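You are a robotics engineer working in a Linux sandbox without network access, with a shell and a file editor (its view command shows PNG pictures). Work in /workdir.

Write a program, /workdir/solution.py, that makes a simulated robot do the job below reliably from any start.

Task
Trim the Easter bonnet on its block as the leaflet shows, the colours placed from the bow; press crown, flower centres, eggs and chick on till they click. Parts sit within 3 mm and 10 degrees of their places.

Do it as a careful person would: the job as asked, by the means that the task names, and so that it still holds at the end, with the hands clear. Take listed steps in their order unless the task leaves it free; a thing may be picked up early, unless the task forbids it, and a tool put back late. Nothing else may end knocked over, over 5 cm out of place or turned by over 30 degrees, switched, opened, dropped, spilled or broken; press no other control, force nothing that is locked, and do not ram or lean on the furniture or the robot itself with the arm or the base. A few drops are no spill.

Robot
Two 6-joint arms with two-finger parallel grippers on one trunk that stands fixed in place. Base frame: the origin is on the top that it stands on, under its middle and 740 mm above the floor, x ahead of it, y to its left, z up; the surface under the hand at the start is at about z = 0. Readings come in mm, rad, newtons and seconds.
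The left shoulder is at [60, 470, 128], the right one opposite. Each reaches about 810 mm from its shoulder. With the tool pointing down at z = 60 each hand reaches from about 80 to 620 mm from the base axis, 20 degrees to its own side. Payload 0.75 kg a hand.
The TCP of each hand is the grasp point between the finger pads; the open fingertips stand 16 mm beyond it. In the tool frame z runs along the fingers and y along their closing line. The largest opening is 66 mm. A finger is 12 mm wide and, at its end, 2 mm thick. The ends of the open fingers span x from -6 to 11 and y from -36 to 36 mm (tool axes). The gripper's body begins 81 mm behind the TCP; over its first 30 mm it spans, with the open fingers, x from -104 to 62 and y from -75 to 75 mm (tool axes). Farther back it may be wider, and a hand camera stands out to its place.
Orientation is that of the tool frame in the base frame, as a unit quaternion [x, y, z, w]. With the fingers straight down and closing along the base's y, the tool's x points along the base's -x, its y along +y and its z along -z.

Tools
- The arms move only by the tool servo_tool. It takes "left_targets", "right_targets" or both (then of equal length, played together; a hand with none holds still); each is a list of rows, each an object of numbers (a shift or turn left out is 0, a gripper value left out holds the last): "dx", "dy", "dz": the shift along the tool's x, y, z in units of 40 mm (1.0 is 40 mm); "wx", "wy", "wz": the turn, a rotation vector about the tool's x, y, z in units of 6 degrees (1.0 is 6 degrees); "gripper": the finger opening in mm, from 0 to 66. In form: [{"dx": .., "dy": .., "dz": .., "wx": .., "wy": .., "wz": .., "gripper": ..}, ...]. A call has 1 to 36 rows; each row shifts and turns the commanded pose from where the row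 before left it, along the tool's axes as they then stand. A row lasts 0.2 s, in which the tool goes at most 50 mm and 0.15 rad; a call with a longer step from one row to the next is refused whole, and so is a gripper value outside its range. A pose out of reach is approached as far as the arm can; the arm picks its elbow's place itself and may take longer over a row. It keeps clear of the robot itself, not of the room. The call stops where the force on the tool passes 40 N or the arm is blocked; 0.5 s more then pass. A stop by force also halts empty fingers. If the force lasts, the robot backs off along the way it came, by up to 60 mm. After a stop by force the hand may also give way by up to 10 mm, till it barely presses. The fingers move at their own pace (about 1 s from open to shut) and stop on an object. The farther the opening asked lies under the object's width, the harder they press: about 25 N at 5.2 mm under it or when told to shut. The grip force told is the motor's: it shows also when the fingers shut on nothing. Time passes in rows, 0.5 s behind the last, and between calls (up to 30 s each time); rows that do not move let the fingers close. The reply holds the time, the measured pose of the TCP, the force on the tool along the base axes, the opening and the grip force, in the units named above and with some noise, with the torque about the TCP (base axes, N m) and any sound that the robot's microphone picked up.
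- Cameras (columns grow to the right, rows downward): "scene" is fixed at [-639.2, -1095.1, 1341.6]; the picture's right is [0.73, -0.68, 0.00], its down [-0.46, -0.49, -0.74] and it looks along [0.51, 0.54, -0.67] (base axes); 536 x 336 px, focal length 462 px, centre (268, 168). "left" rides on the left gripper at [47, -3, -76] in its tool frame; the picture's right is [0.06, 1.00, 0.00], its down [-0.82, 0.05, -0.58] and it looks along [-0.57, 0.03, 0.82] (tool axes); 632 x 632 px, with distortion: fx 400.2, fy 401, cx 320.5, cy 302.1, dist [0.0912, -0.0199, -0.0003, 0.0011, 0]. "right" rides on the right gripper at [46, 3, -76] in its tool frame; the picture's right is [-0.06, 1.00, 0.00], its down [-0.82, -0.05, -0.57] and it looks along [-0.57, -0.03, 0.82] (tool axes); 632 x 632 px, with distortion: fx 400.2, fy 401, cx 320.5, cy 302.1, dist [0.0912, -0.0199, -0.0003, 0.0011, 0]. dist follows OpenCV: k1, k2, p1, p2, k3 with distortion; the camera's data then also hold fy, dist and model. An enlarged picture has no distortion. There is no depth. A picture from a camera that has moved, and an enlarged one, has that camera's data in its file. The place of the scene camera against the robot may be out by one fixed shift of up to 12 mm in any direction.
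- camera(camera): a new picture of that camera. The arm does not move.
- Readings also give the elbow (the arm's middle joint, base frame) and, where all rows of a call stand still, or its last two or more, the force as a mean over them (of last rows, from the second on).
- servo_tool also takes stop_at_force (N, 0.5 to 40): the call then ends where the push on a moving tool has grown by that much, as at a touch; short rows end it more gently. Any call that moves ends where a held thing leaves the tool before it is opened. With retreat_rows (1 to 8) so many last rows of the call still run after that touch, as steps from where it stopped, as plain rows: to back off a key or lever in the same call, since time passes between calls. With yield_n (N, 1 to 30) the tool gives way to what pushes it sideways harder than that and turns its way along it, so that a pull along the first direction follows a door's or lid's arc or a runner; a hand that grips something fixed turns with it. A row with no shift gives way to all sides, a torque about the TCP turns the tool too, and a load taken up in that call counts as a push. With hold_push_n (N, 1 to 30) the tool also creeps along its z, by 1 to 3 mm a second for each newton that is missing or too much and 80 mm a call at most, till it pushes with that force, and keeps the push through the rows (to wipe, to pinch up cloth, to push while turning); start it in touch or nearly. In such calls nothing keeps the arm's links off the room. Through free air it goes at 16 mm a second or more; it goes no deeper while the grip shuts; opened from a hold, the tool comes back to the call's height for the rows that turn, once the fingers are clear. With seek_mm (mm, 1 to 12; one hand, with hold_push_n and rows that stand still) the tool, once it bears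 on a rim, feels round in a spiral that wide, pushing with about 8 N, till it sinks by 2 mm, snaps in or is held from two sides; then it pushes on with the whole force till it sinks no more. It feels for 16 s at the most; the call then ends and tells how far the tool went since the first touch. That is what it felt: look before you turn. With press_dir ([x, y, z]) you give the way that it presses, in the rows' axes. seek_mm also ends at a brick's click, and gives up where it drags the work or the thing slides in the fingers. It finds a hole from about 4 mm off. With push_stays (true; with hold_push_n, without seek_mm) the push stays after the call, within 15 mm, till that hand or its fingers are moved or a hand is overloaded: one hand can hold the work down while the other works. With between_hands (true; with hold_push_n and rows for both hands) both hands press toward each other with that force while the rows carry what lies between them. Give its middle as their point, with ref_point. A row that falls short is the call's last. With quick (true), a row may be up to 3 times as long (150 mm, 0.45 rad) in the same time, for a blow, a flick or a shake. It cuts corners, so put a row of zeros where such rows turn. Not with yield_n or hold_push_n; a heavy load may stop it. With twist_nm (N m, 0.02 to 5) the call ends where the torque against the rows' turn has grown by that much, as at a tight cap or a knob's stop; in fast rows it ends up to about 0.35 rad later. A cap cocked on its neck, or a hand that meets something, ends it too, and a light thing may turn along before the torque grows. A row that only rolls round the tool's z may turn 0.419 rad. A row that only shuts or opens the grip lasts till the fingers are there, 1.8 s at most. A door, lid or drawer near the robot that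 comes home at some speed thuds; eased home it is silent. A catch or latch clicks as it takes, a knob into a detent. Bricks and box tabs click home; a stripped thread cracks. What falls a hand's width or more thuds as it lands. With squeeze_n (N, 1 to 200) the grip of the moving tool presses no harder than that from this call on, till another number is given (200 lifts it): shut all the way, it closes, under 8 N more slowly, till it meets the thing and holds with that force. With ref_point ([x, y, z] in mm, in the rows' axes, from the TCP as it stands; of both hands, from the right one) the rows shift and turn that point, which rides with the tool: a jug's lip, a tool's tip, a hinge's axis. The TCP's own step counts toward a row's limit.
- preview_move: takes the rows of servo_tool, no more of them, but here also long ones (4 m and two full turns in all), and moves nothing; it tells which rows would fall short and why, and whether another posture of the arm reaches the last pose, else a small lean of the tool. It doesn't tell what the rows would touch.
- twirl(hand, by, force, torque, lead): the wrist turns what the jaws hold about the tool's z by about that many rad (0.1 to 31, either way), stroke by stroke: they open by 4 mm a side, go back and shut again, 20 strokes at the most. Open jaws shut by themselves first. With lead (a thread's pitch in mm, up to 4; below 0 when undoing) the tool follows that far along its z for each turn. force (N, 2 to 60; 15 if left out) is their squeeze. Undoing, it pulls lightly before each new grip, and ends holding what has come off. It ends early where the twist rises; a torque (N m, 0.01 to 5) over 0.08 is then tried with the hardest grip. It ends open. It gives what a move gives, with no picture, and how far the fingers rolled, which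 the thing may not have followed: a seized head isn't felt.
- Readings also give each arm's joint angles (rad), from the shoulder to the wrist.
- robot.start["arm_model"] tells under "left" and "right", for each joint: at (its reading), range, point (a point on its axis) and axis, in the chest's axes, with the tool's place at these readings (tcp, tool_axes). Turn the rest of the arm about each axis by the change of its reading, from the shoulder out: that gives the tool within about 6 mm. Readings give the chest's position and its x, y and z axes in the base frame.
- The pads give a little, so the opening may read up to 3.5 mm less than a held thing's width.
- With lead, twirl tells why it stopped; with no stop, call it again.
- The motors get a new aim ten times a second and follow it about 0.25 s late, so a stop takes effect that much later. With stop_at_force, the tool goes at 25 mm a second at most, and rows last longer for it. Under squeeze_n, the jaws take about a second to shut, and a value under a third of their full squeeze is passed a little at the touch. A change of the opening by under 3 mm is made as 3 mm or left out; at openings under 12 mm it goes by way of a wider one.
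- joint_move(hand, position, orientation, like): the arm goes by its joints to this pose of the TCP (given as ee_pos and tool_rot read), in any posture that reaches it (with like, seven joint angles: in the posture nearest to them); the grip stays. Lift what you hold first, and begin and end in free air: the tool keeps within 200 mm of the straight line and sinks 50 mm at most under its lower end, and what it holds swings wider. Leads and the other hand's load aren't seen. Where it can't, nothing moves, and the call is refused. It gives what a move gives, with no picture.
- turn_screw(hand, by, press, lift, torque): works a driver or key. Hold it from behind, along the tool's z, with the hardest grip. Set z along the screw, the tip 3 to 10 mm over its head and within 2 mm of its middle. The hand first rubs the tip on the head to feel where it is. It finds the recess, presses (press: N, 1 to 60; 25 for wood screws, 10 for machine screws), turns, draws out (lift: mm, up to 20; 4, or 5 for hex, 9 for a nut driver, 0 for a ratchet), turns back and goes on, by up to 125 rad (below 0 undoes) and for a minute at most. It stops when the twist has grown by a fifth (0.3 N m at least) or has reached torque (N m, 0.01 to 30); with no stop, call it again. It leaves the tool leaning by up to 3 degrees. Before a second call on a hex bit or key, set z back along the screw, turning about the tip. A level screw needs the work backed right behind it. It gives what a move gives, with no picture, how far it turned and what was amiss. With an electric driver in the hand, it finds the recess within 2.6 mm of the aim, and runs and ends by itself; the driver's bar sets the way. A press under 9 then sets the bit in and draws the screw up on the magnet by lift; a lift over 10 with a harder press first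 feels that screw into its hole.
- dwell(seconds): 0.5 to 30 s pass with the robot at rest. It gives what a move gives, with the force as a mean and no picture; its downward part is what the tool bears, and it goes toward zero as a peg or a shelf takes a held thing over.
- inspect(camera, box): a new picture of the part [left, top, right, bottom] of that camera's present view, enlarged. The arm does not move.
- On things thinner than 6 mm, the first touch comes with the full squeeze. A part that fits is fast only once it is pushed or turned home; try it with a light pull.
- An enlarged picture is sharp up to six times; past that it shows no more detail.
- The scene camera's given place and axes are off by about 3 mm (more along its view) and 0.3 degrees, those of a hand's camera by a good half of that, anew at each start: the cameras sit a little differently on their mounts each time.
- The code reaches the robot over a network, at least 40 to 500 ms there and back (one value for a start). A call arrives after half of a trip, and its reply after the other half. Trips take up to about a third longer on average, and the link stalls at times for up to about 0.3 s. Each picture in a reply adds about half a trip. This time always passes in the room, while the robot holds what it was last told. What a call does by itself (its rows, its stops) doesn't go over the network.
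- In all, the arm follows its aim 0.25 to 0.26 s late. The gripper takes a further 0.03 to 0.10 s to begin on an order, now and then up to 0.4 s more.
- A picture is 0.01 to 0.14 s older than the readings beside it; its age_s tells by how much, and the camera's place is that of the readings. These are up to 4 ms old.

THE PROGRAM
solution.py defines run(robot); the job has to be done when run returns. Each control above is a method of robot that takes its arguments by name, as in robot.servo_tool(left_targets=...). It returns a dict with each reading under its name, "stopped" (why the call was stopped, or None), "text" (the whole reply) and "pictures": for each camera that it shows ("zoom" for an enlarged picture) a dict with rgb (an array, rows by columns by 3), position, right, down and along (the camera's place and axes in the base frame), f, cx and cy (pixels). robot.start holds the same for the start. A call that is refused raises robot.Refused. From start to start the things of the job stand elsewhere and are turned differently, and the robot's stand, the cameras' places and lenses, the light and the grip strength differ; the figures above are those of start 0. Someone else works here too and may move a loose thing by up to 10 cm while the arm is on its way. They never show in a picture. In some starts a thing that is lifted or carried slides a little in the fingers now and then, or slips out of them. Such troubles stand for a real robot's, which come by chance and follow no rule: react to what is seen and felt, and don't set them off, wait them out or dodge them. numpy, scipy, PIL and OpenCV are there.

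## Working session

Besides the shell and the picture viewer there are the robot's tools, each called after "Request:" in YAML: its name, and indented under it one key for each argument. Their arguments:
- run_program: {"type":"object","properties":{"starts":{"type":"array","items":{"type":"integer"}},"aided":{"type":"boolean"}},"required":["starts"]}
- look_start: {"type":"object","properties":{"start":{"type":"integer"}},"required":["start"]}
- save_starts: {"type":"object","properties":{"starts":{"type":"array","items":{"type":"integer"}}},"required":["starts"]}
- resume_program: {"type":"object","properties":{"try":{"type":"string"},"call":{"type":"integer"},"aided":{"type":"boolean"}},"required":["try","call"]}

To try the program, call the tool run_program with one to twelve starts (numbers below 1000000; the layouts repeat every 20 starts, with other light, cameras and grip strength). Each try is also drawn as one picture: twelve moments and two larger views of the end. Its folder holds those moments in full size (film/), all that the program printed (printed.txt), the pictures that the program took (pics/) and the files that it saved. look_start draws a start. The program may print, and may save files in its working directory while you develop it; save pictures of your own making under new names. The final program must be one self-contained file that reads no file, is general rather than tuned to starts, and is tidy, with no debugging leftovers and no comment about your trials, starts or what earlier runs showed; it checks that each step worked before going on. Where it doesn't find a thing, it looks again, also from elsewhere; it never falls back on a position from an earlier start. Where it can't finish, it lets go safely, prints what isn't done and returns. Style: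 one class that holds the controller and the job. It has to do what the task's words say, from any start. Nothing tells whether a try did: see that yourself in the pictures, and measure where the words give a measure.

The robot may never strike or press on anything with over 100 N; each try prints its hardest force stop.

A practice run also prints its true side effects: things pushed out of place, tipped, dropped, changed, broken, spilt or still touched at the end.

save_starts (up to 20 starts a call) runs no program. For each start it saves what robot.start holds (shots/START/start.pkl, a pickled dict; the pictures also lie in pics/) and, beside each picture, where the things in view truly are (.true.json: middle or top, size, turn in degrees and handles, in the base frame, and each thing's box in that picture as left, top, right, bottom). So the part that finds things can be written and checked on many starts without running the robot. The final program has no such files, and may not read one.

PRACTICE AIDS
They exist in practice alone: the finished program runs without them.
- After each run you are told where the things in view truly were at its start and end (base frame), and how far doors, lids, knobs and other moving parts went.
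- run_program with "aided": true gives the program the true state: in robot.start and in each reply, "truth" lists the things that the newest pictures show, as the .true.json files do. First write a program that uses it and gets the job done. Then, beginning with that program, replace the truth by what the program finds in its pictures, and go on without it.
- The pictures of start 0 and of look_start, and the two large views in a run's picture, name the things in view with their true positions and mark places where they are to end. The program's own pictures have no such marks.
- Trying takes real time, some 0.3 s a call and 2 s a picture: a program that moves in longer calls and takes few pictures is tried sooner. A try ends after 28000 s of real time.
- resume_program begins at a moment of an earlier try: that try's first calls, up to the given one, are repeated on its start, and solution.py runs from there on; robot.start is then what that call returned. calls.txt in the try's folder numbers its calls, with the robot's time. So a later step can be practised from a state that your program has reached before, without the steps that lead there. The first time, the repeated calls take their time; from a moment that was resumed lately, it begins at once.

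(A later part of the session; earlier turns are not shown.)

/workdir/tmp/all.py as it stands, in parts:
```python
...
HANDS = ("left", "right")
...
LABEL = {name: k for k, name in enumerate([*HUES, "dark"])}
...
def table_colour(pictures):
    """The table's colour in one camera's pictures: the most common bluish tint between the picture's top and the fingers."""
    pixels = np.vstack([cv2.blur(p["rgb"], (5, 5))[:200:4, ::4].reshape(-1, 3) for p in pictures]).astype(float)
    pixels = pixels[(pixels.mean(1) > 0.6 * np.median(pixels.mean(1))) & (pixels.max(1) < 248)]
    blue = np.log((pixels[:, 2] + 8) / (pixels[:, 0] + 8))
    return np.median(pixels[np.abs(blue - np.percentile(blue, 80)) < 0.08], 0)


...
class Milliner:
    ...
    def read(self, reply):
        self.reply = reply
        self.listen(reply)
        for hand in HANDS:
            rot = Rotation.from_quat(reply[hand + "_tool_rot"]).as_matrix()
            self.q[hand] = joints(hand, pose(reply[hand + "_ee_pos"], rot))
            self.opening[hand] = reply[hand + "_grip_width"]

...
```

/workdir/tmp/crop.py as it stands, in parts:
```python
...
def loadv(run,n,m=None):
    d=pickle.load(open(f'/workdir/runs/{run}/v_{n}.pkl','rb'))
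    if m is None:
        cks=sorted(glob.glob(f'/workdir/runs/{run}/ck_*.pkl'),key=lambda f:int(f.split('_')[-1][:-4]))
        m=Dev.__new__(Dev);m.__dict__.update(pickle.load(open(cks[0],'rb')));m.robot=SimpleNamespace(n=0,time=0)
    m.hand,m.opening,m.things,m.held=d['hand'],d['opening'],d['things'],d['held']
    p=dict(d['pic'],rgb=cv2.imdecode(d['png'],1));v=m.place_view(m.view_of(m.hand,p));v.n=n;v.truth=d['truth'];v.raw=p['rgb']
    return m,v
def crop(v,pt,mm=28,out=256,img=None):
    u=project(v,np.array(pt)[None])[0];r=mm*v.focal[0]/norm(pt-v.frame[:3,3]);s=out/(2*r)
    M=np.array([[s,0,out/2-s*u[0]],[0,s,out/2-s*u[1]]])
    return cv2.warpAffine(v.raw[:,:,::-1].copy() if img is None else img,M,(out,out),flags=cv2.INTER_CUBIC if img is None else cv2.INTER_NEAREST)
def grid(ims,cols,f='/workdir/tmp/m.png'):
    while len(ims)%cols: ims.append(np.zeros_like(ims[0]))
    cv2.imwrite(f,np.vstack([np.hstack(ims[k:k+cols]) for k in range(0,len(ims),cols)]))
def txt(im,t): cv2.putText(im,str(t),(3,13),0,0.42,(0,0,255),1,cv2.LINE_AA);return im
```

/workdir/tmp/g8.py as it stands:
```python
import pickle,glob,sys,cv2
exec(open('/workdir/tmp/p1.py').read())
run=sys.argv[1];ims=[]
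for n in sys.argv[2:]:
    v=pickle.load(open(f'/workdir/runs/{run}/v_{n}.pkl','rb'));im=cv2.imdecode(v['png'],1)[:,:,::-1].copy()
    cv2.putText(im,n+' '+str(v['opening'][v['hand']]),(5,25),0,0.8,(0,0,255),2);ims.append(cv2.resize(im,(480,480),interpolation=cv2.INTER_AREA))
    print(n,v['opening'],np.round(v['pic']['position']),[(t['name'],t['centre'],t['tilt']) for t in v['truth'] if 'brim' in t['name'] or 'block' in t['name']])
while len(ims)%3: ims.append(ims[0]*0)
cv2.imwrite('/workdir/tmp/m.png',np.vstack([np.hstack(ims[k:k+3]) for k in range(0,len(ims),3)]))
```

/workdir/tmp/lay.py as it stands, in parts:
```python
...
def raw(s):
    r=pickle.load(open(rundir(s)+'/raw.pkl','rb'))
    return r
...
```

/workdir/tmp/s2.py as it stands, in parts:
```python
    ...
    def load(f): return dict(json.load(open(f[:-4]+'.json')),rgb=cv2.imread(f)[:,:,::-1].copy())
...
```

```bash
cd /workdir; cat devjob.py mk.sh lg.sh exp/full.py exp/h2.py tmp/ed.py tmp/p1.py tmp/crop.py; W=190 ./lg.sh 058_start14 300 545 'route|settled' | head -150
```

```text
import pickle,os,time,glob,traceback
np.set_printoptions(precision=2,suppress=True,linewidth=200)
class Cap(BaseException): pass
class Tap:
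    def __init__(s,robot): s.robot=robot;s.n=0;s.start=robot.start;s.time=0;s.truth=None;s.odd=None;s.Refused=robot.Refused;s.cap=1e9;s.t0=time.time();s.real=1e9
    def __getattr__(s,name):
        def call(**kw):
            if s.time>s.cap or time.time()-s.t0>s.real: raise Cap()
            r=getattr(s.robot,name)(**kw);s.n+=1;s.time=r.get('time_s',s.time)
            if r.get('truth'): s.truth=r['truth']
            odd=[l for l in r['text'].split('\n') if l.strip() and 'joints allow' not in l and 'stops so far' not in l and not l.startswith(('left_','right_','time_s','chest','truth'))]
            if odd and name!='camera' and odd!=s.odd: print(f'  [{s.n}] TEXT',str(odd)[:300],[k for k in r if not k.startswith(('left','right','time_s','chest','truth','text','stopped','pictures'))])
            if name!='camera': s.odd=odd
            return r
        return call
def draw(view,fits,scale=1):
    im=cv2.resize(np.clip(view.rgb[:,:,::-1]/SHADES,0,255).astype(np.uint8),None,fx=scale,fy=scale,interpolation=cv2.INTER_CUBIC)
    for form,frame,*txt in fits:
        P=[outline(view,s,frame)[0] for s in form.solids.values()]+[r[0][facing(view,r,frame)] for r in form.creases]
        for u in project(view,carry(frame,np.vstack(P))): cv2.circle(im,tuple(int(v) for v in np.clip((u+.5)*scale,-999,9999)),0,(0,0,255),-1)
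    return im
class Dev(Milliner):
    def __init__(s,robot,ck=None):
        c=Tap(robot)
        if ck:
            s.__dict__.update(pickle.load(open(ck,'rb')));s.robot=c;c.n=s.calls;s.clicked=False;s.field=distance_field(s.heights);patch(s);s.read(robot.start if 'left_ee_pos' in robot.start else s.reply)
        else: super().__init__(c)
    def note(s,*w):
        if w[0]=='route' and w[1]<w[2]+5: return
        if w[0]=='MISHAP':
            s.mishaps=getattr(s,'mishaps',0)+1;w=(*w,'@',' < '.join(f'{f.name}:{f.lineno}' for f in traceback.extract_tb(w[1].__traceback__)[::-1]))
        print(f'[{s.robot.n} {s.robot.time:.0f}s {s.hand[0]}]',*[np.round(x,2) if isinstance(x,(float,np.ndarray)) else x for x in w])
    def save(s,tag=''):
        s.calls=s.robot.n;d={k:v for k,v in s.__dict__.items() if k not in('robot','field')};d['reply']={k:v for k,v in s.reply.items() if k!='pictures'}
        d['heights']=np.float32(s.heights)
        pickle.dump(d,open(f'ck_{s.calls}.pkl','wb'));s.note('checkpoint',tag)
    def look(s):
        p=s.picture();v=s.place_view(s.view_of(s.hand,p));v.n=s.robot.n
        pickle.dump(dict(pic={k:x for k,x in p.items() if k!='rgb'},png=cv2.imencode('.png',p['rgb'])[1],hand=s.hand,opening=dict(s.opening),things=s.things,held=s.held,truth=s.robot.truth),open(f'v_{v.n}.pkl','wb'))
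        return v
    def show(s,view,*fits):
        cv2.imwrite(f'd_{view.n}.jpg',draw(view,[(SHAPES[k] if isinstance(k,str) else k,f) for k,f in fits]),[cv2.IMWRITE_JPEG_QUALITY,92])
    def tick_off(s,thing,step):
        super().tick_off(thing,step);s.save()
def patch(m):
    if not hasattr(m,'failed'): m.failed=[]
    m.held=getattr(m,'held',None);m.mishap=None
    m.adrift=getattr(m,"adrift",set());m.wall=getattr(m,"wall",None) or GRID[0,(m.heights==900).all(0),1].min()
    for t in m.things:
        if not hasattr(t,'known'): t.known=ROUGH if t.kind in ROLLING else SURE
    for sort,count in COUNT.items():
        m.things+=[part(sort,pose([300,0,0]),LOST) for _ in range(count-sum(t.sort==sort for t in m.things))]
#!/bin/bash
cd /workdir; cat src/*.py devjob.py $1 > solution.py; python -m py_compile solution.py
#!/bin/bash
# lg.sh RUN FROM TO [exclude]
grep -v '^ *$' /workdir/runs/$1/printed.txt | sed 's/np.float64//g; s/array//g; s/  */ /g; s/[()'"'"']//g' | awk -v a=$2 -v b=$3 '{s=$0; sub(/^ *\[/,"",s); n=s+0; if (n>=a && n<=b) print}' | grep -v "${4:-checkpoint}" | cut -c1-${W:-150}
class Dev2(Dev):
    def survey(s):
        super().survey();s.save('survey')
        for t in s.things: print('THING',t.sort,middle(t.kind,t.frame).round(1),round(tilt(t.frame)/DEG),t.known)
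def run(robot):
    t0=time.time();m=Dev2(robot);m.robot.cap=4300;end=''
    try:
        m.work();m.show(m.look())
    except Cap: end='CAP'
    except Exception: end=traceback.format_exc()[-600:];print(traceback.format_exc())
    print(' '*3100,'END',end,'undone',len(m.undone()),'mishaps',getattr(m,'mishaps',0),m.robot.n,'calls',round(m.robot.time),'s sim',round(time.time()-t0),'s real',round(time.process_time()),'s cpu')
class Loud(Dev):
    def play(s,*a,**k):
        r=super().play(*a,**k);h=s.hand;q=s.q[h]
        print('   ',s.robot.n,traceback.extract_stack()[-3].name,traceback.extract_stack()[-4].name,'pos',np.round(s.reply[h+'_ee_pos'],1),'aim-neutral',gap(s.command[h],links(h,q+SAG*gravity(h,q))[0])[:3].round(1),s.reply[h+'_force'],s.opening[h],'q',np.round(s.reply[h+'_joint angles'],3) if h+'_joint angles' in s.reply else '')
        return r
def run(robot):
    t0=robot.start['time_s']
    m=Loud(robot,'/workdir/runs/058_start0/ck_303.pkl' if t0<700 else '/workdir/runs/058_start6/ck_472.pkl');m.robot.cap=t0+(60 if t0<700 else 45)
    try:
        for _ in range(5): m.attempt(m.advance)
    except Cap: pass
    print(' '*3100)
def sub(f,a,b,n=1):
    f=[x for x in __import__('glob').glob('/workdir/src/*.py') if f in x][0];s=open(f).read()
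    assert s.count(a)>=1 and (n==0 or s.count(a)==n),(f,s.count(a),a)
    open(f,'w').write(s.replace(a,b))
import glob,sys,linecache
_s=''.join(open(_f).read() for _f in sorted(glob.glob('/workdir/src/*.py'))+['/workdir/devjob.py'])
linecache.cache['/ALL']=(len(_s),None,_s.splitlines(True),'/ALL');exec(compile(_s,'/ALL','exec'))
def offline(ck):
    m=Dev.__new__(Dev);m.__dict__.update(pickle.load(open(ck,'rb')));m.robot=SimpleNamespace(n=0,time=0);m.field=distance_field(m.heights);patch(m);return m
__name__='x';exec(open('/workdir/tmp/lay.py').read())
def loadv(run,n,m=None):
    d=pickle.load(open(f'/workdir/runs/{run}/v_{n}.pkl','rb'))
    if m is None:
        cks=sorted(glob.glob(f'/workdir/runs/{run}/ck_*.pkl'),key=lambda f:int(f.split('_')[-1][:-4]))
        m=Dev.__new__(Dev);m.__dict__.update(pickle.load(open(cks[0],'rb')));m.robot=SimpleNamespace(n=0,time=0)
    m.hand,m.opening,m.things,m.held=d['hand'],d['opening'],d['things'],d['held']
    p=dict(d['pic'],rgb=cv2.imdecode(d['png'],1));v=m.place_view(m.view_of(m.hand,p));v.n=n;v.truth=d['truth'];v.raw=p['rgb']
    return m,v
def crop(v,pt,mm=28,out=256,img=None):
    u=project(v,np.array(pt)[None])[0];r=mm*v.focal[0]/norm(pt-v.frame[:3,3]);s=out/(2*r)
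    M=np.array([[s,0,out/2-s*u[0]],[0,s,out/2-s*u[1]]])
    return cv2.warpAffine(v.raw[:,:,::-1].copy() if img is None else img,M,(out,out),flags=cv2.INTER_CUBIC if img is None else cv2.INTER_NEAREST)
def grid(ims,cols,f='/workdir/tmp/m.png'):
    while len(ims)%cols: ims.append(np.zeros_like(ims[0]))
    cv2.imwrite(f,np.vstack([np.hstack(ims[k:k+cols]) for k in range(0,len(ims),cols)]))
def txt(im,t): cv2.putText(im,str(t),(3,13),0,0.42,(0,0,255),1,cv2.LINE_AA);return im
[302 638s r] refit large 0.94 0.98 [-0.15 0.11 -0.42 0.55 -0.15 0.12] 1.0 0
[303 640s r] gripped large -0.1 49.6 33.1 [-0.21 1.18 0.18]
[305 642s r] hold 0.73 0.93 [-0.71 -0.27 -0.05 0.25 -0.63 -0.11] 49.6
 [306] TEXT [stopped in row 5 right hand: the held thing left the tool; the commanded pose is now the measured one] []
[306 645s r] MISHAP stopped in row 5 right hand: the held thing left the tool; the commanded pose is now the measured one large, pink [ 342.75 -104.51 68.99] @ play:1182 < follow:1200 < trav
[312 656s r] sweep large, pink
[315 670s r] sweep large, pink large, 0.36, [ 326., -120., 4.], 178
[319 682s r] inspect large, pink 0.44 0.91 0.39 [ 331.95 -122.07 6.89] 3 -2.29
[319 682s r] in_place large [ -11.13 -184.2 -48.4 2.71 -1.2 -15.94]
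[319 682s r] move large, pink, 80 large, pink 3.29 right True 12.14 0.16 [ 331.95 -122.07 6.89] 2.94
[321 687s r] refit large 0.75 0.94 [-1.81 -0.27 3.36 -0.94 0.5 0. ] 0.99 2
[324 693s r] settled 1 [-0.46 -0.07 -1.2 ]
[325 693s r] refit large 0.82 0.95 [-0.34 -0.31 -0.18 -0.73 0.86 -0.13] 1.0 1
[328 697s r] refit large 0.83 0.95 [-0.05 0.1 -0.46 0.01 -0.17 -0.01] 1.0 1
[329 699s r] gripped large 0.47 49.6 32.9 [ 0.05 -0.7 -0.03]
[331 701s r] hold 0.75 0.93 [-0.69 -0.39 -0.02 0.67 -0.48 0.2 ] 49.6
[334 712s r] hold 0.96 0.97 [ 0.1 -0.07 -0.11 0.13 0.73 -0.03] 49.6
[334 712s r] bonnet 0.48 45.0 [-0.35 0.78 0.44 -0.17 0.3 -0.06] 40.77
[337 716s r] hold 0.96 0.97 [-0.01 -0.09 -0.01 0.44 0. 0.15] 49.6
[337 716s r] bonnet 0.45 74.0 [ 1.57 2.57 -1.67 -0.02 -0.09 -2.95] 39.1
[337 716s r] below leaf, green 1.0
[345 734s r] settled 6 [0.31 0.36 1.01]
[347 736s r] hold 0.95 0.97 [-0.27 0.01 -0.27 0.11 -1.09 0.01] 49.6
[347 736s r] entered [ 0.24 0.71 11.07 -0.04 -0.46 -0.16] [3.8, 6.6, 7.8]
[350 740s r] hold 0.94 0.97 [-0.12 -0.03 0.13 0.05 -0.39 -0.09] 49.6
[350 740s r] bonnet 0.52 49.0 [-0.3 0.46 0.11 0.38 -0.2 1.93] 39.2
[353 745s r] hold 0.93 0.97 [ 0.04 0.04 -0.07 -0.19 0.16 0.09] 49.6
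[353 745s r] bonnet 0.37 62.0 [ 1.28 -0.99 0.75 -0.18 0.43 -1.68] 39.96
[356 759s r] hold 0.92 0.96 [-0.1 0.05 0.01 -0.35 -0.48 -0.2 ] 49.6
[358 763s r] settled 0 [ 0.32 -1.33 -4.46]
[360 766s r] put 0.52 [ 0.35 1.9 0.52 1.17 -0.66 0.15]
[365 775s r] review 0.17 37.0 [-1.58 0.31 0.84 -0.33 0.28 10.01]
[368 786s r] review 0.72 154.0 False
[372 804s r] review 0.63 138.0 [-0.08 -4.33 2.34 -0.21 0.33 -1.69]
[372 804s r] bonnet 0.68 119.0 [-0.05 -0.02 -0.53 0.28 -0. 2.47] 41.01
[376 814s r] inspect large, pink 0.49 0.92 0.45 [322.42 -88.13 7.55] 3 -1.68
[376 814s r] in_place large [ -21.67 -150.49 -48.19 -2.27 2.11 23.48]
[376 814s r] move large, pink, 80 large, pink 3.17 right True 12.3 0.27 [322.42 -88.13 7.55] 3.17
[378 821s r] refit large 0.49 0.86 [ 0.79 0.47 2.43 0.87 -0.05 -0.25] 0.99 2
[381 828s r] settled 1 [ 0.55 0.47 -0.23]
[382 828s r] refit large 0.65 0.91 [ 0.46 0. -0.08 0.77 -1.08 -0.08] 1.0 1
[385 832s r] refit large 0.59 0.86 [-0.2 0. -0.19 0.29 -0.22 0.05] 1.0 1
[386 834s r] gripped large 0.22 49.6 32.7 [-0.94 -1.06 0.32]
[388 836s r] hold 0.67 0.91 [-1.56 -0.33 -0.21 0.61 -0.78 0.24] 49.6
[390 841s r] hold 0.89 0.95 [-0.05 0.01 0.02 0.08 0.46 0.12] 49.6
[390 841s r] bonnet 0.57 25.0 [ 0.31 3.74 -1.54 -0.17 -0.16 2.11] 39.47
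[393 845s r] hold 0.91 0.95 [ 0.2 0.04 -0.06 -0.6 1.01 -0.12] 49.6
[393 845s r] bonnet 0.45 38.0 [-0.76 -0.17 -0.19 0.22 -0.24 -0.49] 39.28
[393 845s r] below leaf, green 1.0
 [395] TEXT [stopped in row 5 right hand: the held thing left the tool; the commanded pose is now the measured one] []
[395 849s r] MISHAP stopped in row 5 right hand: the held thing left the tool; the commanded pose is now the measured one large, pink [339.38 60.65 90.8 ] @ play:1182 < shift:1208 < settle:1
[401 861s r] sweep large, pink large, 0.48, [358., 54., 67.], 41
[406 877s r] inspect large, pink 0.49 0.97 0.46 [355.03 55.38 62.41] 43 46.98
[406 877s r] in_place large [ 5.16 -6.43 10.83 26.76 33.95 3.77]
[406 877s r] move large, pink, 80 large, pink 8.49 right True 56.79 0.29 [355.03 55.38 62.41] 43.43
[409 887s r] refit large 0.52 0.98 [-0.97 -0.04 -0.83 1.07 -0.05 -0.79] 0.77 44
[412 894s r] settled 1 [-0.16 -0.09 -2.29]
[413 894s r] refit large 0.49 0.98 [-0.54 0.22 0.16 0.19 0.05 0.82] 0.89 44
[419 901s r] refit large 0.0 0.0 [ 0.09 0.37 0.08 -0.01 -0.01 0.02] 0.97 44
[419 901s r] not down 0.4
[420 904s r] route 520 463
[427 926s r] sweep large, pink
[430 937s r] sweep large, pink
[432 946s r] sweep large, pink
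[436 963s l] sweep large, pink small, 0.69, [363., 7., 11.], 55
[438 969s l] sweep large, pink
[440 979s l] sweep large, pink
[443 990s r] sweep large, pink
[446 1002s r] sweep large, pink
[449 1012s r] sweep large, pink
[451 1016s r] sweep large, pink
[453 1019s r] sweep large, pink
[455 1026s r] sweep large, pink
[458 1037s r] sweep large, pink
[460 1047s r] sweep large, pink
[462 1050s r] sweep large, pink
[465 1064s r] sweep large, pink small, 0.35, [ 608., -131., 8.], 47
[467 1071s r] sweep large, pink
[469 1074s r] sweep large, pink
[471 1077s r] sweep large, pink
[473 1084s r] sweep large, pink
[476 1091s l] sweep large, pink large, 0.47, [766., 324., 13.], 133 small, 0.52, [688., 297., 10.], 50 small, 0.56, [781., 282., 3.], 27
 [477] TEXT [stopped in row 27 left hand: the force on the tool passed its limit at 40 N the readings are from after the stop; the commanded pose is now the measured one] [stops so far]
[477 1100s l] MISHAP stopped in row 27 left hand: the force on the tool passed its limit at 40 N the readings are from after the stop; the commanded pose is now the measured one None [652.85
[481 1106s l] sweep large, pink
[483 1108s l] sweep large, pink
[485 1117s l] sweep large, pink
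[488 1128s l] sweep large, pink small, 0.67, [366., 8., 14.], 56
[490 1134s l] sweep large, pink
[492 1144s l] sweep large, pink
[495 1156s r] sweep large, pink
[498 1167s r] sweep large, pink
[501 1177s r] sweep large, pink
[503 1181s r] sweep large, pink
[505 1184s r] sweep large, pink
[507 1192s r] sweep large, pink
[510 1202s r] sweep large, pink small, 0.36, [351., 4., 9.], 75
[512 1211s r] sweep large, pink
[514 1215s r] sweep large, pink
[517 1229s r] sweep large, pink small, 0.49, [ 604., -132., 13.], 46
[519 1235s r] sweep large, pink
[521 1238s r] sweep large, pink
[523 1241s r] sweep large, pink
[525 1248s r] sweep large, pink
[528 1255s l] sweep large, pink large, 0.45, [777., 304., 17.], 124 small, 0.58, [690., 288., 17.], 50 small, 0.62, [785., 267., 14.], 151
 [529] TEXT [stopped in row 35 left hand: the force on the tool passed its limit at 54 N the readings are from after the stop; the commanded pose is now the measured one] [stops so far]
[529 1266s l] MISHAP stopped in row 35 left hand: the force on the tool passed its limit at 54 N the readings are from after the stop; the commanded pose is now the measured one None [654.83
[533 1271s l] sweep large, pink large, 0.58, [676., 359., 37.], 101
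[534 1274s l] MISHAP the arm didnt get there None [639.28 302.57 170.62] @ travel:1306 < look_at:1419 < inspect:1450 < locate:1507 < fetch:1936 < advance:1979 < attempt:2008
[538 1281s l] sweep large, pink large, 0.57, [715., 358., 25.], 131 large, 0.56, [715., 358., 24.], 131 large, 0.58, [655., 387., -1.], 75
 [539] TEXT [stopped in row 8 left hand: the force on the tool passed its limit at 58 N the readings are from after the stop; the commanded pose is now the measured one] [stops so far]
[539 1286s l] MISHAP stopped in row 8 left hand: the force on the tool passed its limit at 58 N the readings are from after the stop; the commanded pose is now the measured one None [647.23 
[543 1291s l] sweep large, pink large, 0.43, [645., 342., 19.], 80 small, 0.5, [648., 402., 7.], 77 small, 0.44, [628., 395., 26.], 74
 [544] TEXT [stopped in row 17 left hand: the force on the tool passed its limit at 44 N the readings are from after the stop; the commanded pose is now the measured one] [stops so far]
[544 1299s l] MISHAP stopped in row 17 left hand: the force on the tool passed its limit at 44 N the readings are from after the stop; the commanded pose is now the measured one None [625.77
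```

```bash
cd /workdir; python tmp/g8.py 058_start14 409 413 419 427 430 432 436 438 440 488 510 476
```

```text
409 {'left': 63.2, 'right': 59.0} [417.  21. 196.] [('wooden hat block', [346.0, 129.0, 34.0], 0), ('bonnet brim', [346.0, 128.0, 53.0], 0)]
413 {'left': 63.2, 'right': 59.0} [416.  20. 175.] [('wooden hat block', [346.0, 129.0, 34.0], 0), ('bonnet brim', [346.0, 128.0, 53.0], 0)]
419 {'left': 63.2, 'right': 59.0} [417.  19. 145.] [('wooden hat block', [346.0, 129.0, 34.0], 0), ('bonnet brim', [346.0, 128.0, 53.0], 0)]
427 {'left': 63.2, 'right': 66.0} [393. -77. 269.] [('wooden hat block', [346.0, 129.0, 34.0], 0), ('bonnet brim', [346.0, 128.0, 53.0], 0)]
430 {'left': 63.2, 'right': 66.0} [212.  19. 270.] [('wooden hat block', [346.0, 129.0, 34.0], 0), ('bonnet brim', [346.0, 128.0, 53.0], 0)]
432 {'left': 63.2, 'right': 66.0} [ 240. -142.  198.] [('wooden hat block', [346.0, 129.0, 34.0], 0), ('bonnet brim', [346.0, 128.0, 53.0], 0)]
436 {'left': 66.0, 'right': 66.0} [515. 158. 226.] [('wooden hat block', [346.0, 129.0, 34.0], 0), ('bonnet brim', [346.0, 128.0, 53.0], 0)]
438 {'left': 66.0, 'right': 66.0} [366. 326. 212.] [('wooden hat block', [346.0, 129.0, 34.0], 0), ('bonnet brim', [346.0, 128.0, 53.0], 0)]
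440 {'left': 66.0, 'right': 66.0} [140. 264. 172.] [('wooden hat block', [346.0, 129.0, 34.0], 0), ('bonnet brim', [346.0, 128.0, 53.0], 0)]
488 {'left': 65.6, 'right': 66.0} [516. 158. 225.] [('wooden hat block', [346.0, 129.0, 34.0], 0), ('bonnet brim', [346.0, 128.0, 53.0], 0)]
510 {'left': 65.6, 'right': 66.0} [ 60. -30. 306.] [('wooden hat block', [346.0, 129.0, 34.0], 0), ('bonnet brim', [346.0, 128.0, 53.0], 0)]
476 {'left': 66.0, 'right': 66.0} [320. 421. 389.] [('wooden hat block', [346.0, 129.0, 34.0], 0), ('bonnet brim', [346.0, 128.0, 53.0], 0)]
```

View /workdir/tmp/m.png

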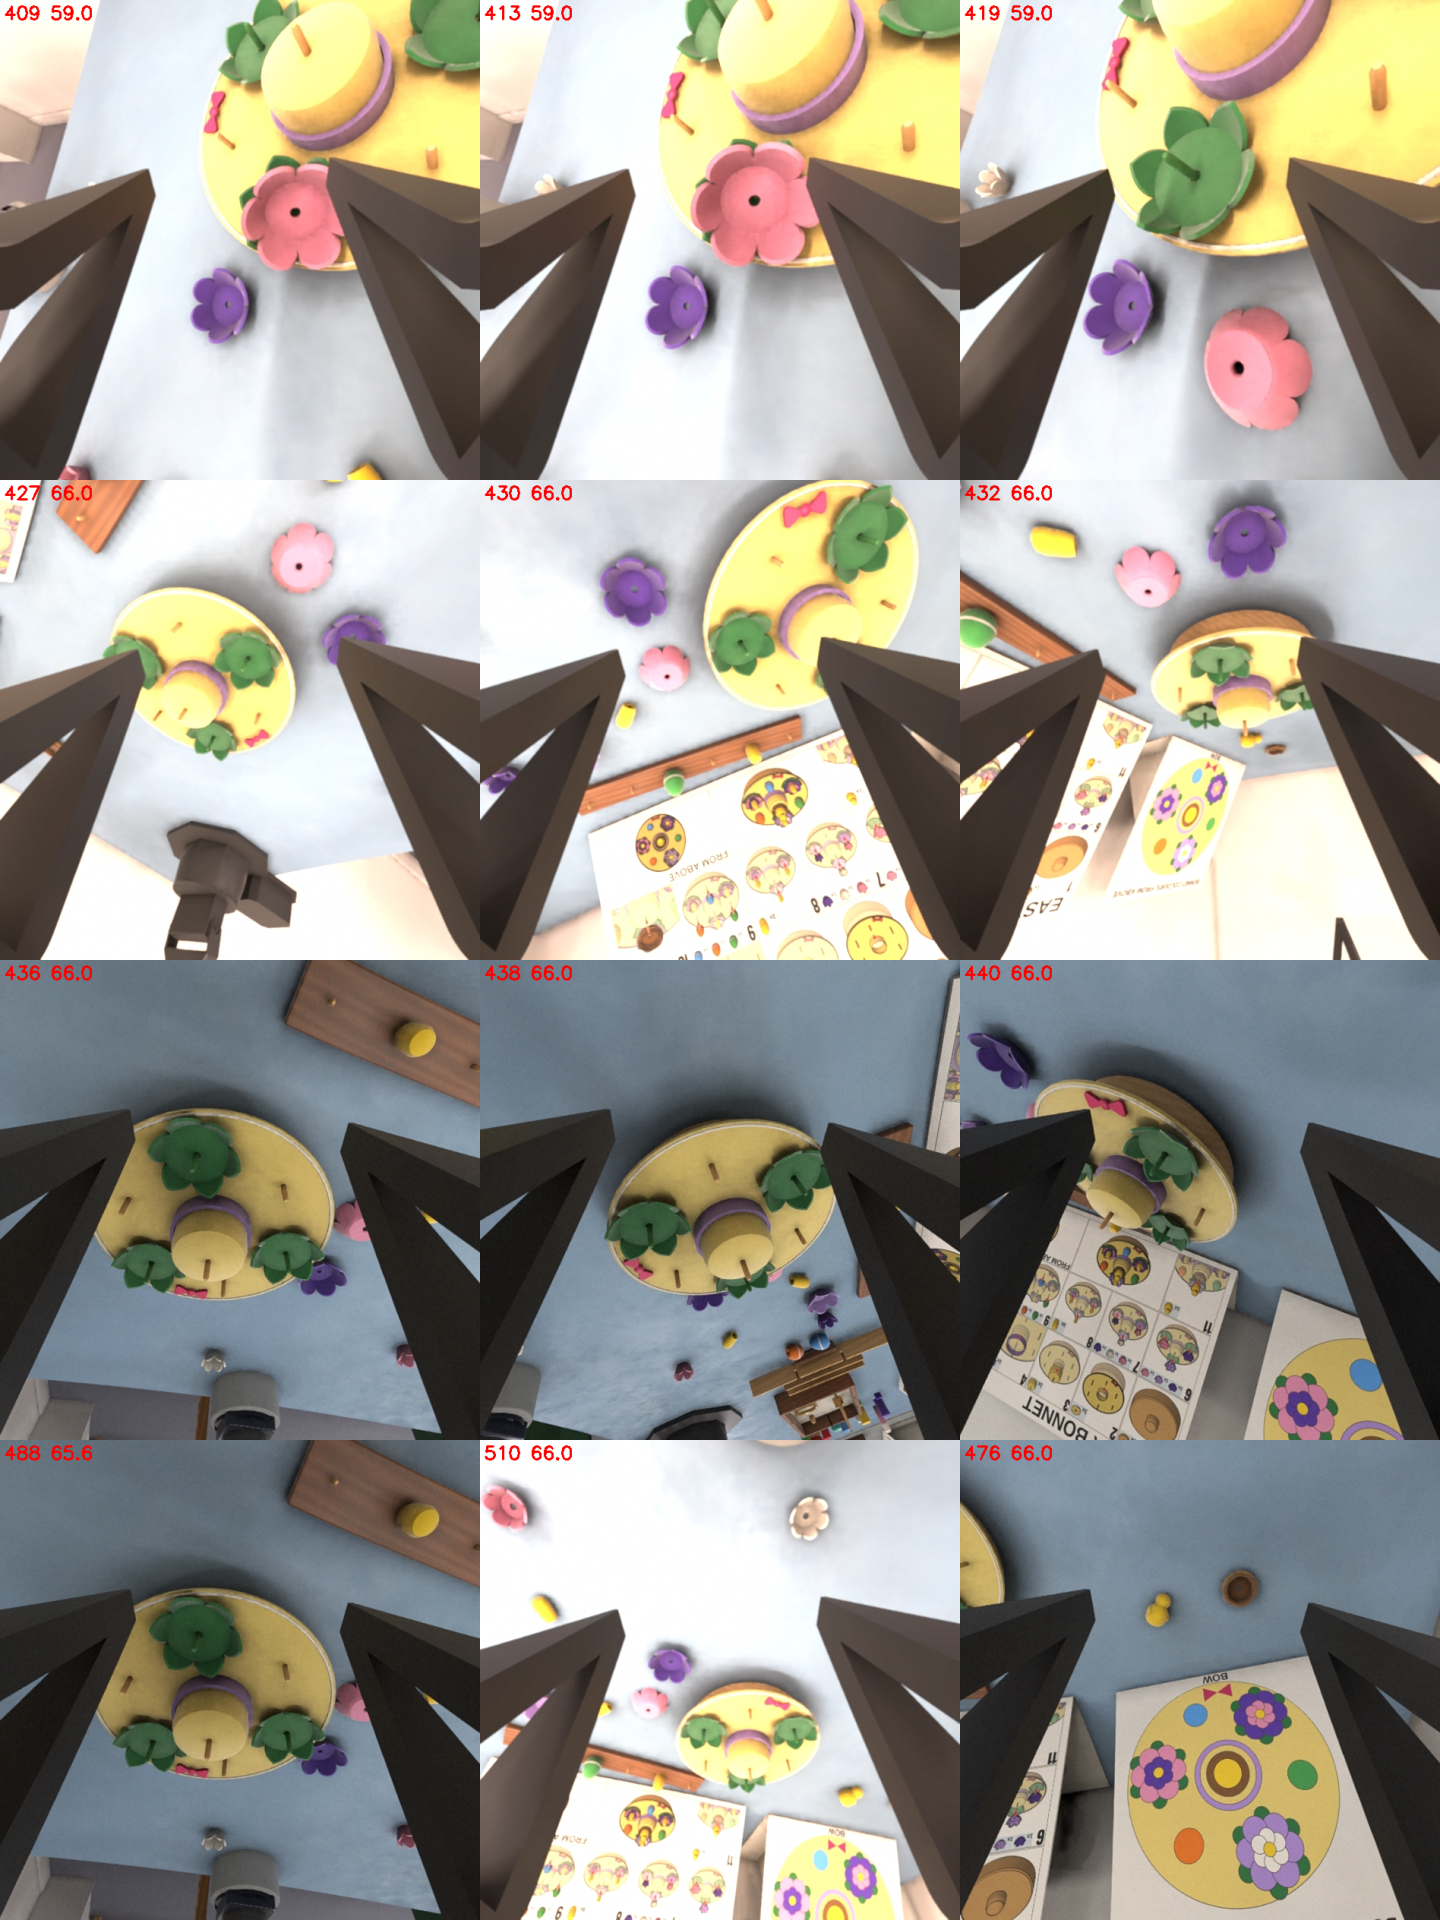

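```bash
cd /workdir; cat tmp/lay.py | head -30; cat > tmp/o1.py <<'E'
exec(open('/workdir/tmp/crop.py').read())
PAL={"table":(133,122,106),"white":(255,255,255),"blue":(255,120,0),"purple":(160,0,110),"lilac":(230,150,200),"pink":(170,110,255),"red":(0,0,200),"orange":(0,130,255),"brown":(20,50,100),"wood":(70,130,170),"straw":(130,220,230),"gold":(0,200,255),"green":(30,100,30),"lime":(60,230,90),"dark":(0,0,0)}
pal=np.array([PAL[k] for k in LABEL],np.uint8)
if sys.argv[1:]:
    ims=[]
    for n in sys.argv[2:]:
        m,v=loadv(sys.argv[1],int(n))
        ims+=[txt(cv2.resize(v.raw[:,:,::-1].copy(),(474,474)),n),cv2.resize(pal[v.label],(474,474),interpolation=0)]
    print(m.tables)
    grid(ims,4)
E
python tmp/o1.py 058_start14 427 430 432 510 337 353
```

```text
import sys;sys.argv_=sys.argv;sys.argv=sys.argv[:1]
exec(open('/workdir/tmp/p1.py').read());sys.argv=sys.argv_
def rundir(s): return f'/workdir/runs/{"044" if s<8 else "043"}_start{s}'
def raw(s):
    r=pickle.load(open(rundir(s)+'/raw.pkl','rb'))
    return r
NAMES={'block':'block','brim':'brim','crown':'crown','hatband':'band','nest':'nest','leaf':'leaf','large':'large','small':'small','centre':'centre','chick':'chick','egg':'egg'}
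def truth(s):
    out=[]
    r=raw(s)
    for tr in [r['start'].get('truth')]+[x[3] for x in r['raw']]:
        for t in tr or []:
            c=np.array(t.get('centre',t.get('top')))
            if not any(o['name']==t['name'] and norm(o['c']-c)<8 for o in out): out.append(dict(t,c=c))
    return out
def kind_of(name): return next((v for k,v in NAMES.items() if k in name.split()),None)
def mapimg(m,sc=2):
    h=m.heights
    im=cv2.applyColorMap(np.uint8(np.clip(h,0,100)*2.5),cv2.COLORMAP_BONE)
    im=cv2.resize(im,None,fx=sc,fy=sc,interpolation=cv2.INTER_NEAREST)
    px=lambda p:tuple(int(v) for v in ((np.array(p[:2])-CORNER)/CELL*sc+sc/2)[::-1])
    for t in m.things:
        for x,y,r,top,_ in posts_of(t): cv2.circle(im,px((x,y)),int(r/CELL*sc),(0,255,255) if t.kind in ROLLING else (0,200,0),1)
    cv2.circle(im,px(m.the('block').frame[:2,3]),int(95/CELL*sc),(0,0,255),1)
    return im[int((-80-CORNER[0])/CELL*sc):int((680-CORNER[0])/CELL*sc),int((-600-CORNER[1])/CELL*sc):int((850-CORNER[1])/CELL*sc)][::-1,::-1].copy()
if __name__=='__main__':
  for s in range(20):
    m=offline(rundir(s)+'/ck_54.pkl');T=truth(s)
    off=np.median([t['c']-middle(th.kind,th.frame) for t in T for th in m.things if th.kind==kind_of(t['name']) and norm(t['c']-middle(th.kind,th.frame))<30],0)
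    print('start',s,len(m.things),'offset',off)
{'left': array([116., 133., 148.]), 'right': array([219., 222., 228.])}
```

View /workdir/tmp/m.png

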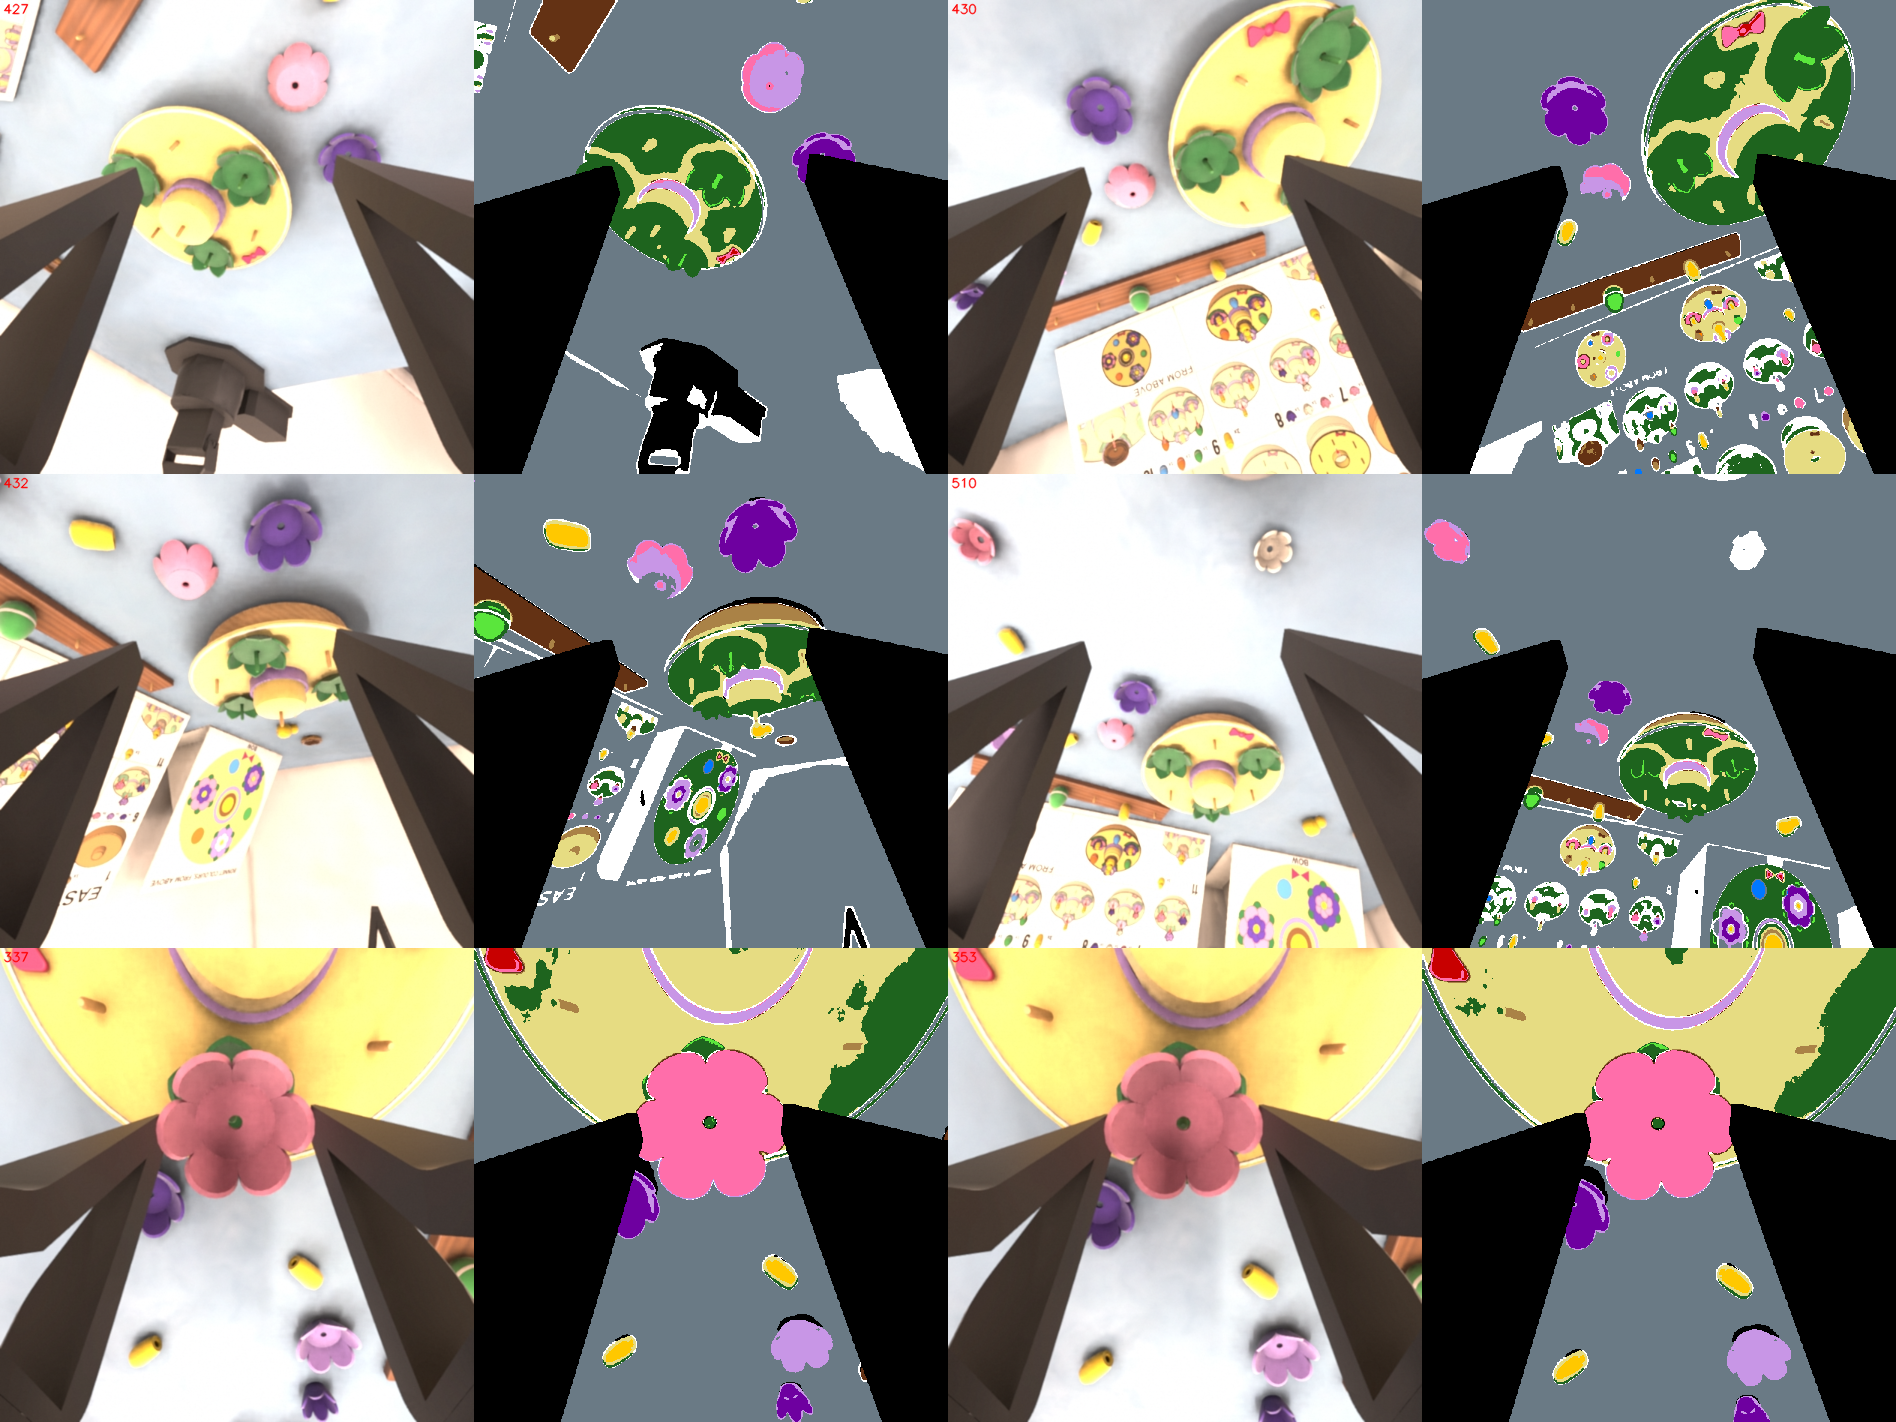

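```bash
cd /workdir; ls shots | wc -l; cat > tmp/o2.py <<'E'
exec(open('/workdir/tmp/p1.py').read())
rows=[]
for d in sorted(glob.glob('shots/*'),key=lambda f:int(f.split('/')[1])):
    s=pickle.load(open(d+'/start.pkl','rb'))
    for h in HANDS:
        p=s['pictures'][h]['rgb'];t=table_colour([s['pictures'][h]])
        rows.append((t.mean(),d,h,t,(p.max(2)>=252).mean()))
rows.sort(key=lambda r:-r[0])
for r in rows[:30]: print(r[1],r[2],r[3],round(r[4],3))
print(len(rows),np.percentile([r[0] for r in rows],[0,5,10,25,50,75,90,95,100]))
for f in sorted(glob.glob('runs/05[08]_start*/ck_5?.pkl')):
    d=pickle.load(open(f,'rb'));print(f,d['tables'])
E
python tmp/o2.py
```

```text
84
shots/14 right [212. 210. 217.] 0.404
shots/1035 right [144. 159. 174.] 0.0
shots/34 right [142. 159. 168.] 0.069
shots/1024 right [138. 158. 171.] 0.145
shots/18 right [140. 155. 171.] 0.022
shots/1022 right [137. 150. 160.] 0.045
shots/1049 right [131. 146. 162.] 0.062
shots/1003 right [133. 149. 155.] 0.108
shots/1024 left [131. 149. 157.] 0.015
shots/16 left [133. 146. 155.] 0.147
shots/1010 right [126. 148. 160.] 0.0
shots/1 left [127. 144. 158.] 0.0
shots/6 right [130. 146. 153.] 0.001
shots/1021 right [124. 142. 159.] 0.0
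shots/1019 right [121. 140. 159.] 0.0
shots/1058 right [119. 143. 158.] 0.0
shots/7 right [124. 141. 154.] 0.0
shots/10 left [119. 141. 159.] 0.0
shots/1035 left [130. 140. 148.] 0.002
shots/18 left [121. 138. 154.] 0.008
shots/1053 right [121. 139. 150.] 0.0
shots/2 right [115. 139. 154.] 0.0
shots/10 right [115. 137. 156.] 0.0
shots/2 left [115. 139. 153.] 0.0
shots/1021 left [123. 138. 146.] 0.0
shots/4 right [122. 135. 149.] 0.0
shots/1031 left [121. 138. 146.] 0.007
shots/1002 right [112. 136. 155.] 0.0
shots/1011 right [115. 134. 154.] 0.0
shots/1057 right [119. 135. 146.] 0.0
168 [ 77.67  91.78  95.57 104.25 115.5  130.   139.67 145.32 213.  ]
runs/050_start0/ck_54.pkl {'left': array([ 93., 106., 113.]), 'right': array([105., 122., 134.])}
runs/050_start11/ck_54.pkl {'left': array([102., 118., 133.]), 'right': array([118., 138., 158.])}
runs/050_start12/ck_54.pkl {'left': array([ 81.,  93., 103.]), 'right': array([ 95., 110., 122.])}
runs/050_start15/ck_54.pkl {'left': array([ 99., 118., 126.]), 'right': array([101., 120., 129.])}
runs/050_start18/ck_54.pkl {'left': array([125., 143., 160.]), 'right': array([142., 159., 176.])}
runs/050_start19/ck_54.pkl {'left': array([ 97., 111., 120.]), 'right': array([ 88., 102., 113.])}
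runs/050_start2/ck_54.pkl {'left': array([117., 142., 157.]), 'right': array([120., 145., 160.])}
runs/050_start3/ck_54.pkl {'left': array([ 96., 112., 120.]), 'right': array([105., 126., 135.])}
runs/050_start4/ck_54.pkl {'left': array([104., 122., 137.]), 'right': array([112., 125., 138.])}
runs/050_start7/ck_54.pkl {'left': array([ 96., 114., 129.]), 'right': array([117., 133., 146.])}
runs/050_start8/ck_54.pkl {'left': array([ 88., 103., 117.]), 'right': array([ 98., 116., 129.])}
runs/058_start0/ck_54.pkl {'left': array([ 92., 106., 113.]), 'right': array([105., 122., 134.])}
runs/058_start1/ck_54.pkl {'left': array([106., 121., 135.]), 'right': array([ 98., 108., 118.])}
runs/058_start10/ck_54.pkl {'left': array([115., 136., 153.]), 'right': array([118., 140., 161.])}
runs/058_start13/ck_54.pkl {'left': array([104., 124., 138.]), 'right': array([119., 136., 146.])}
runs/058_start14/ck_54.pkl {'left': array([116., 133., 148.]), 'right': array([219., 222., 228.])}
runs/058_start16/ck_54.pkl {'left': array([127., 140., 148.]), 'right': array([108., 126., 141.])}
runs/058_start17/ck_54.pkl {'left': array([108., 126., 140.]), 'right': array([113., 128., 137.])}
runs/058_start2/ck_54.pkl {'left': array([117., 142., 157.]), 'right': array([120., 144., 159.])}
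runs/058_start3/ck_54.pkl {'left': array([ 96., 112., 121.]), 'right': array([105., 126., 135.])}
runs/058_start5/ck_54.pkl {'left': array([ 97., 113., 120.]), 'right': array([106., 121., 133.])}
runs/058_start6/ck_54.pkl {'left': array([ 98., 111., 117.]), 'right': array([136., 154., 161.])}
runs/058_start9/ck_54.pkl {'left': array([102., 113., 118.]), 'right': array([105., 120., 129.])}
```

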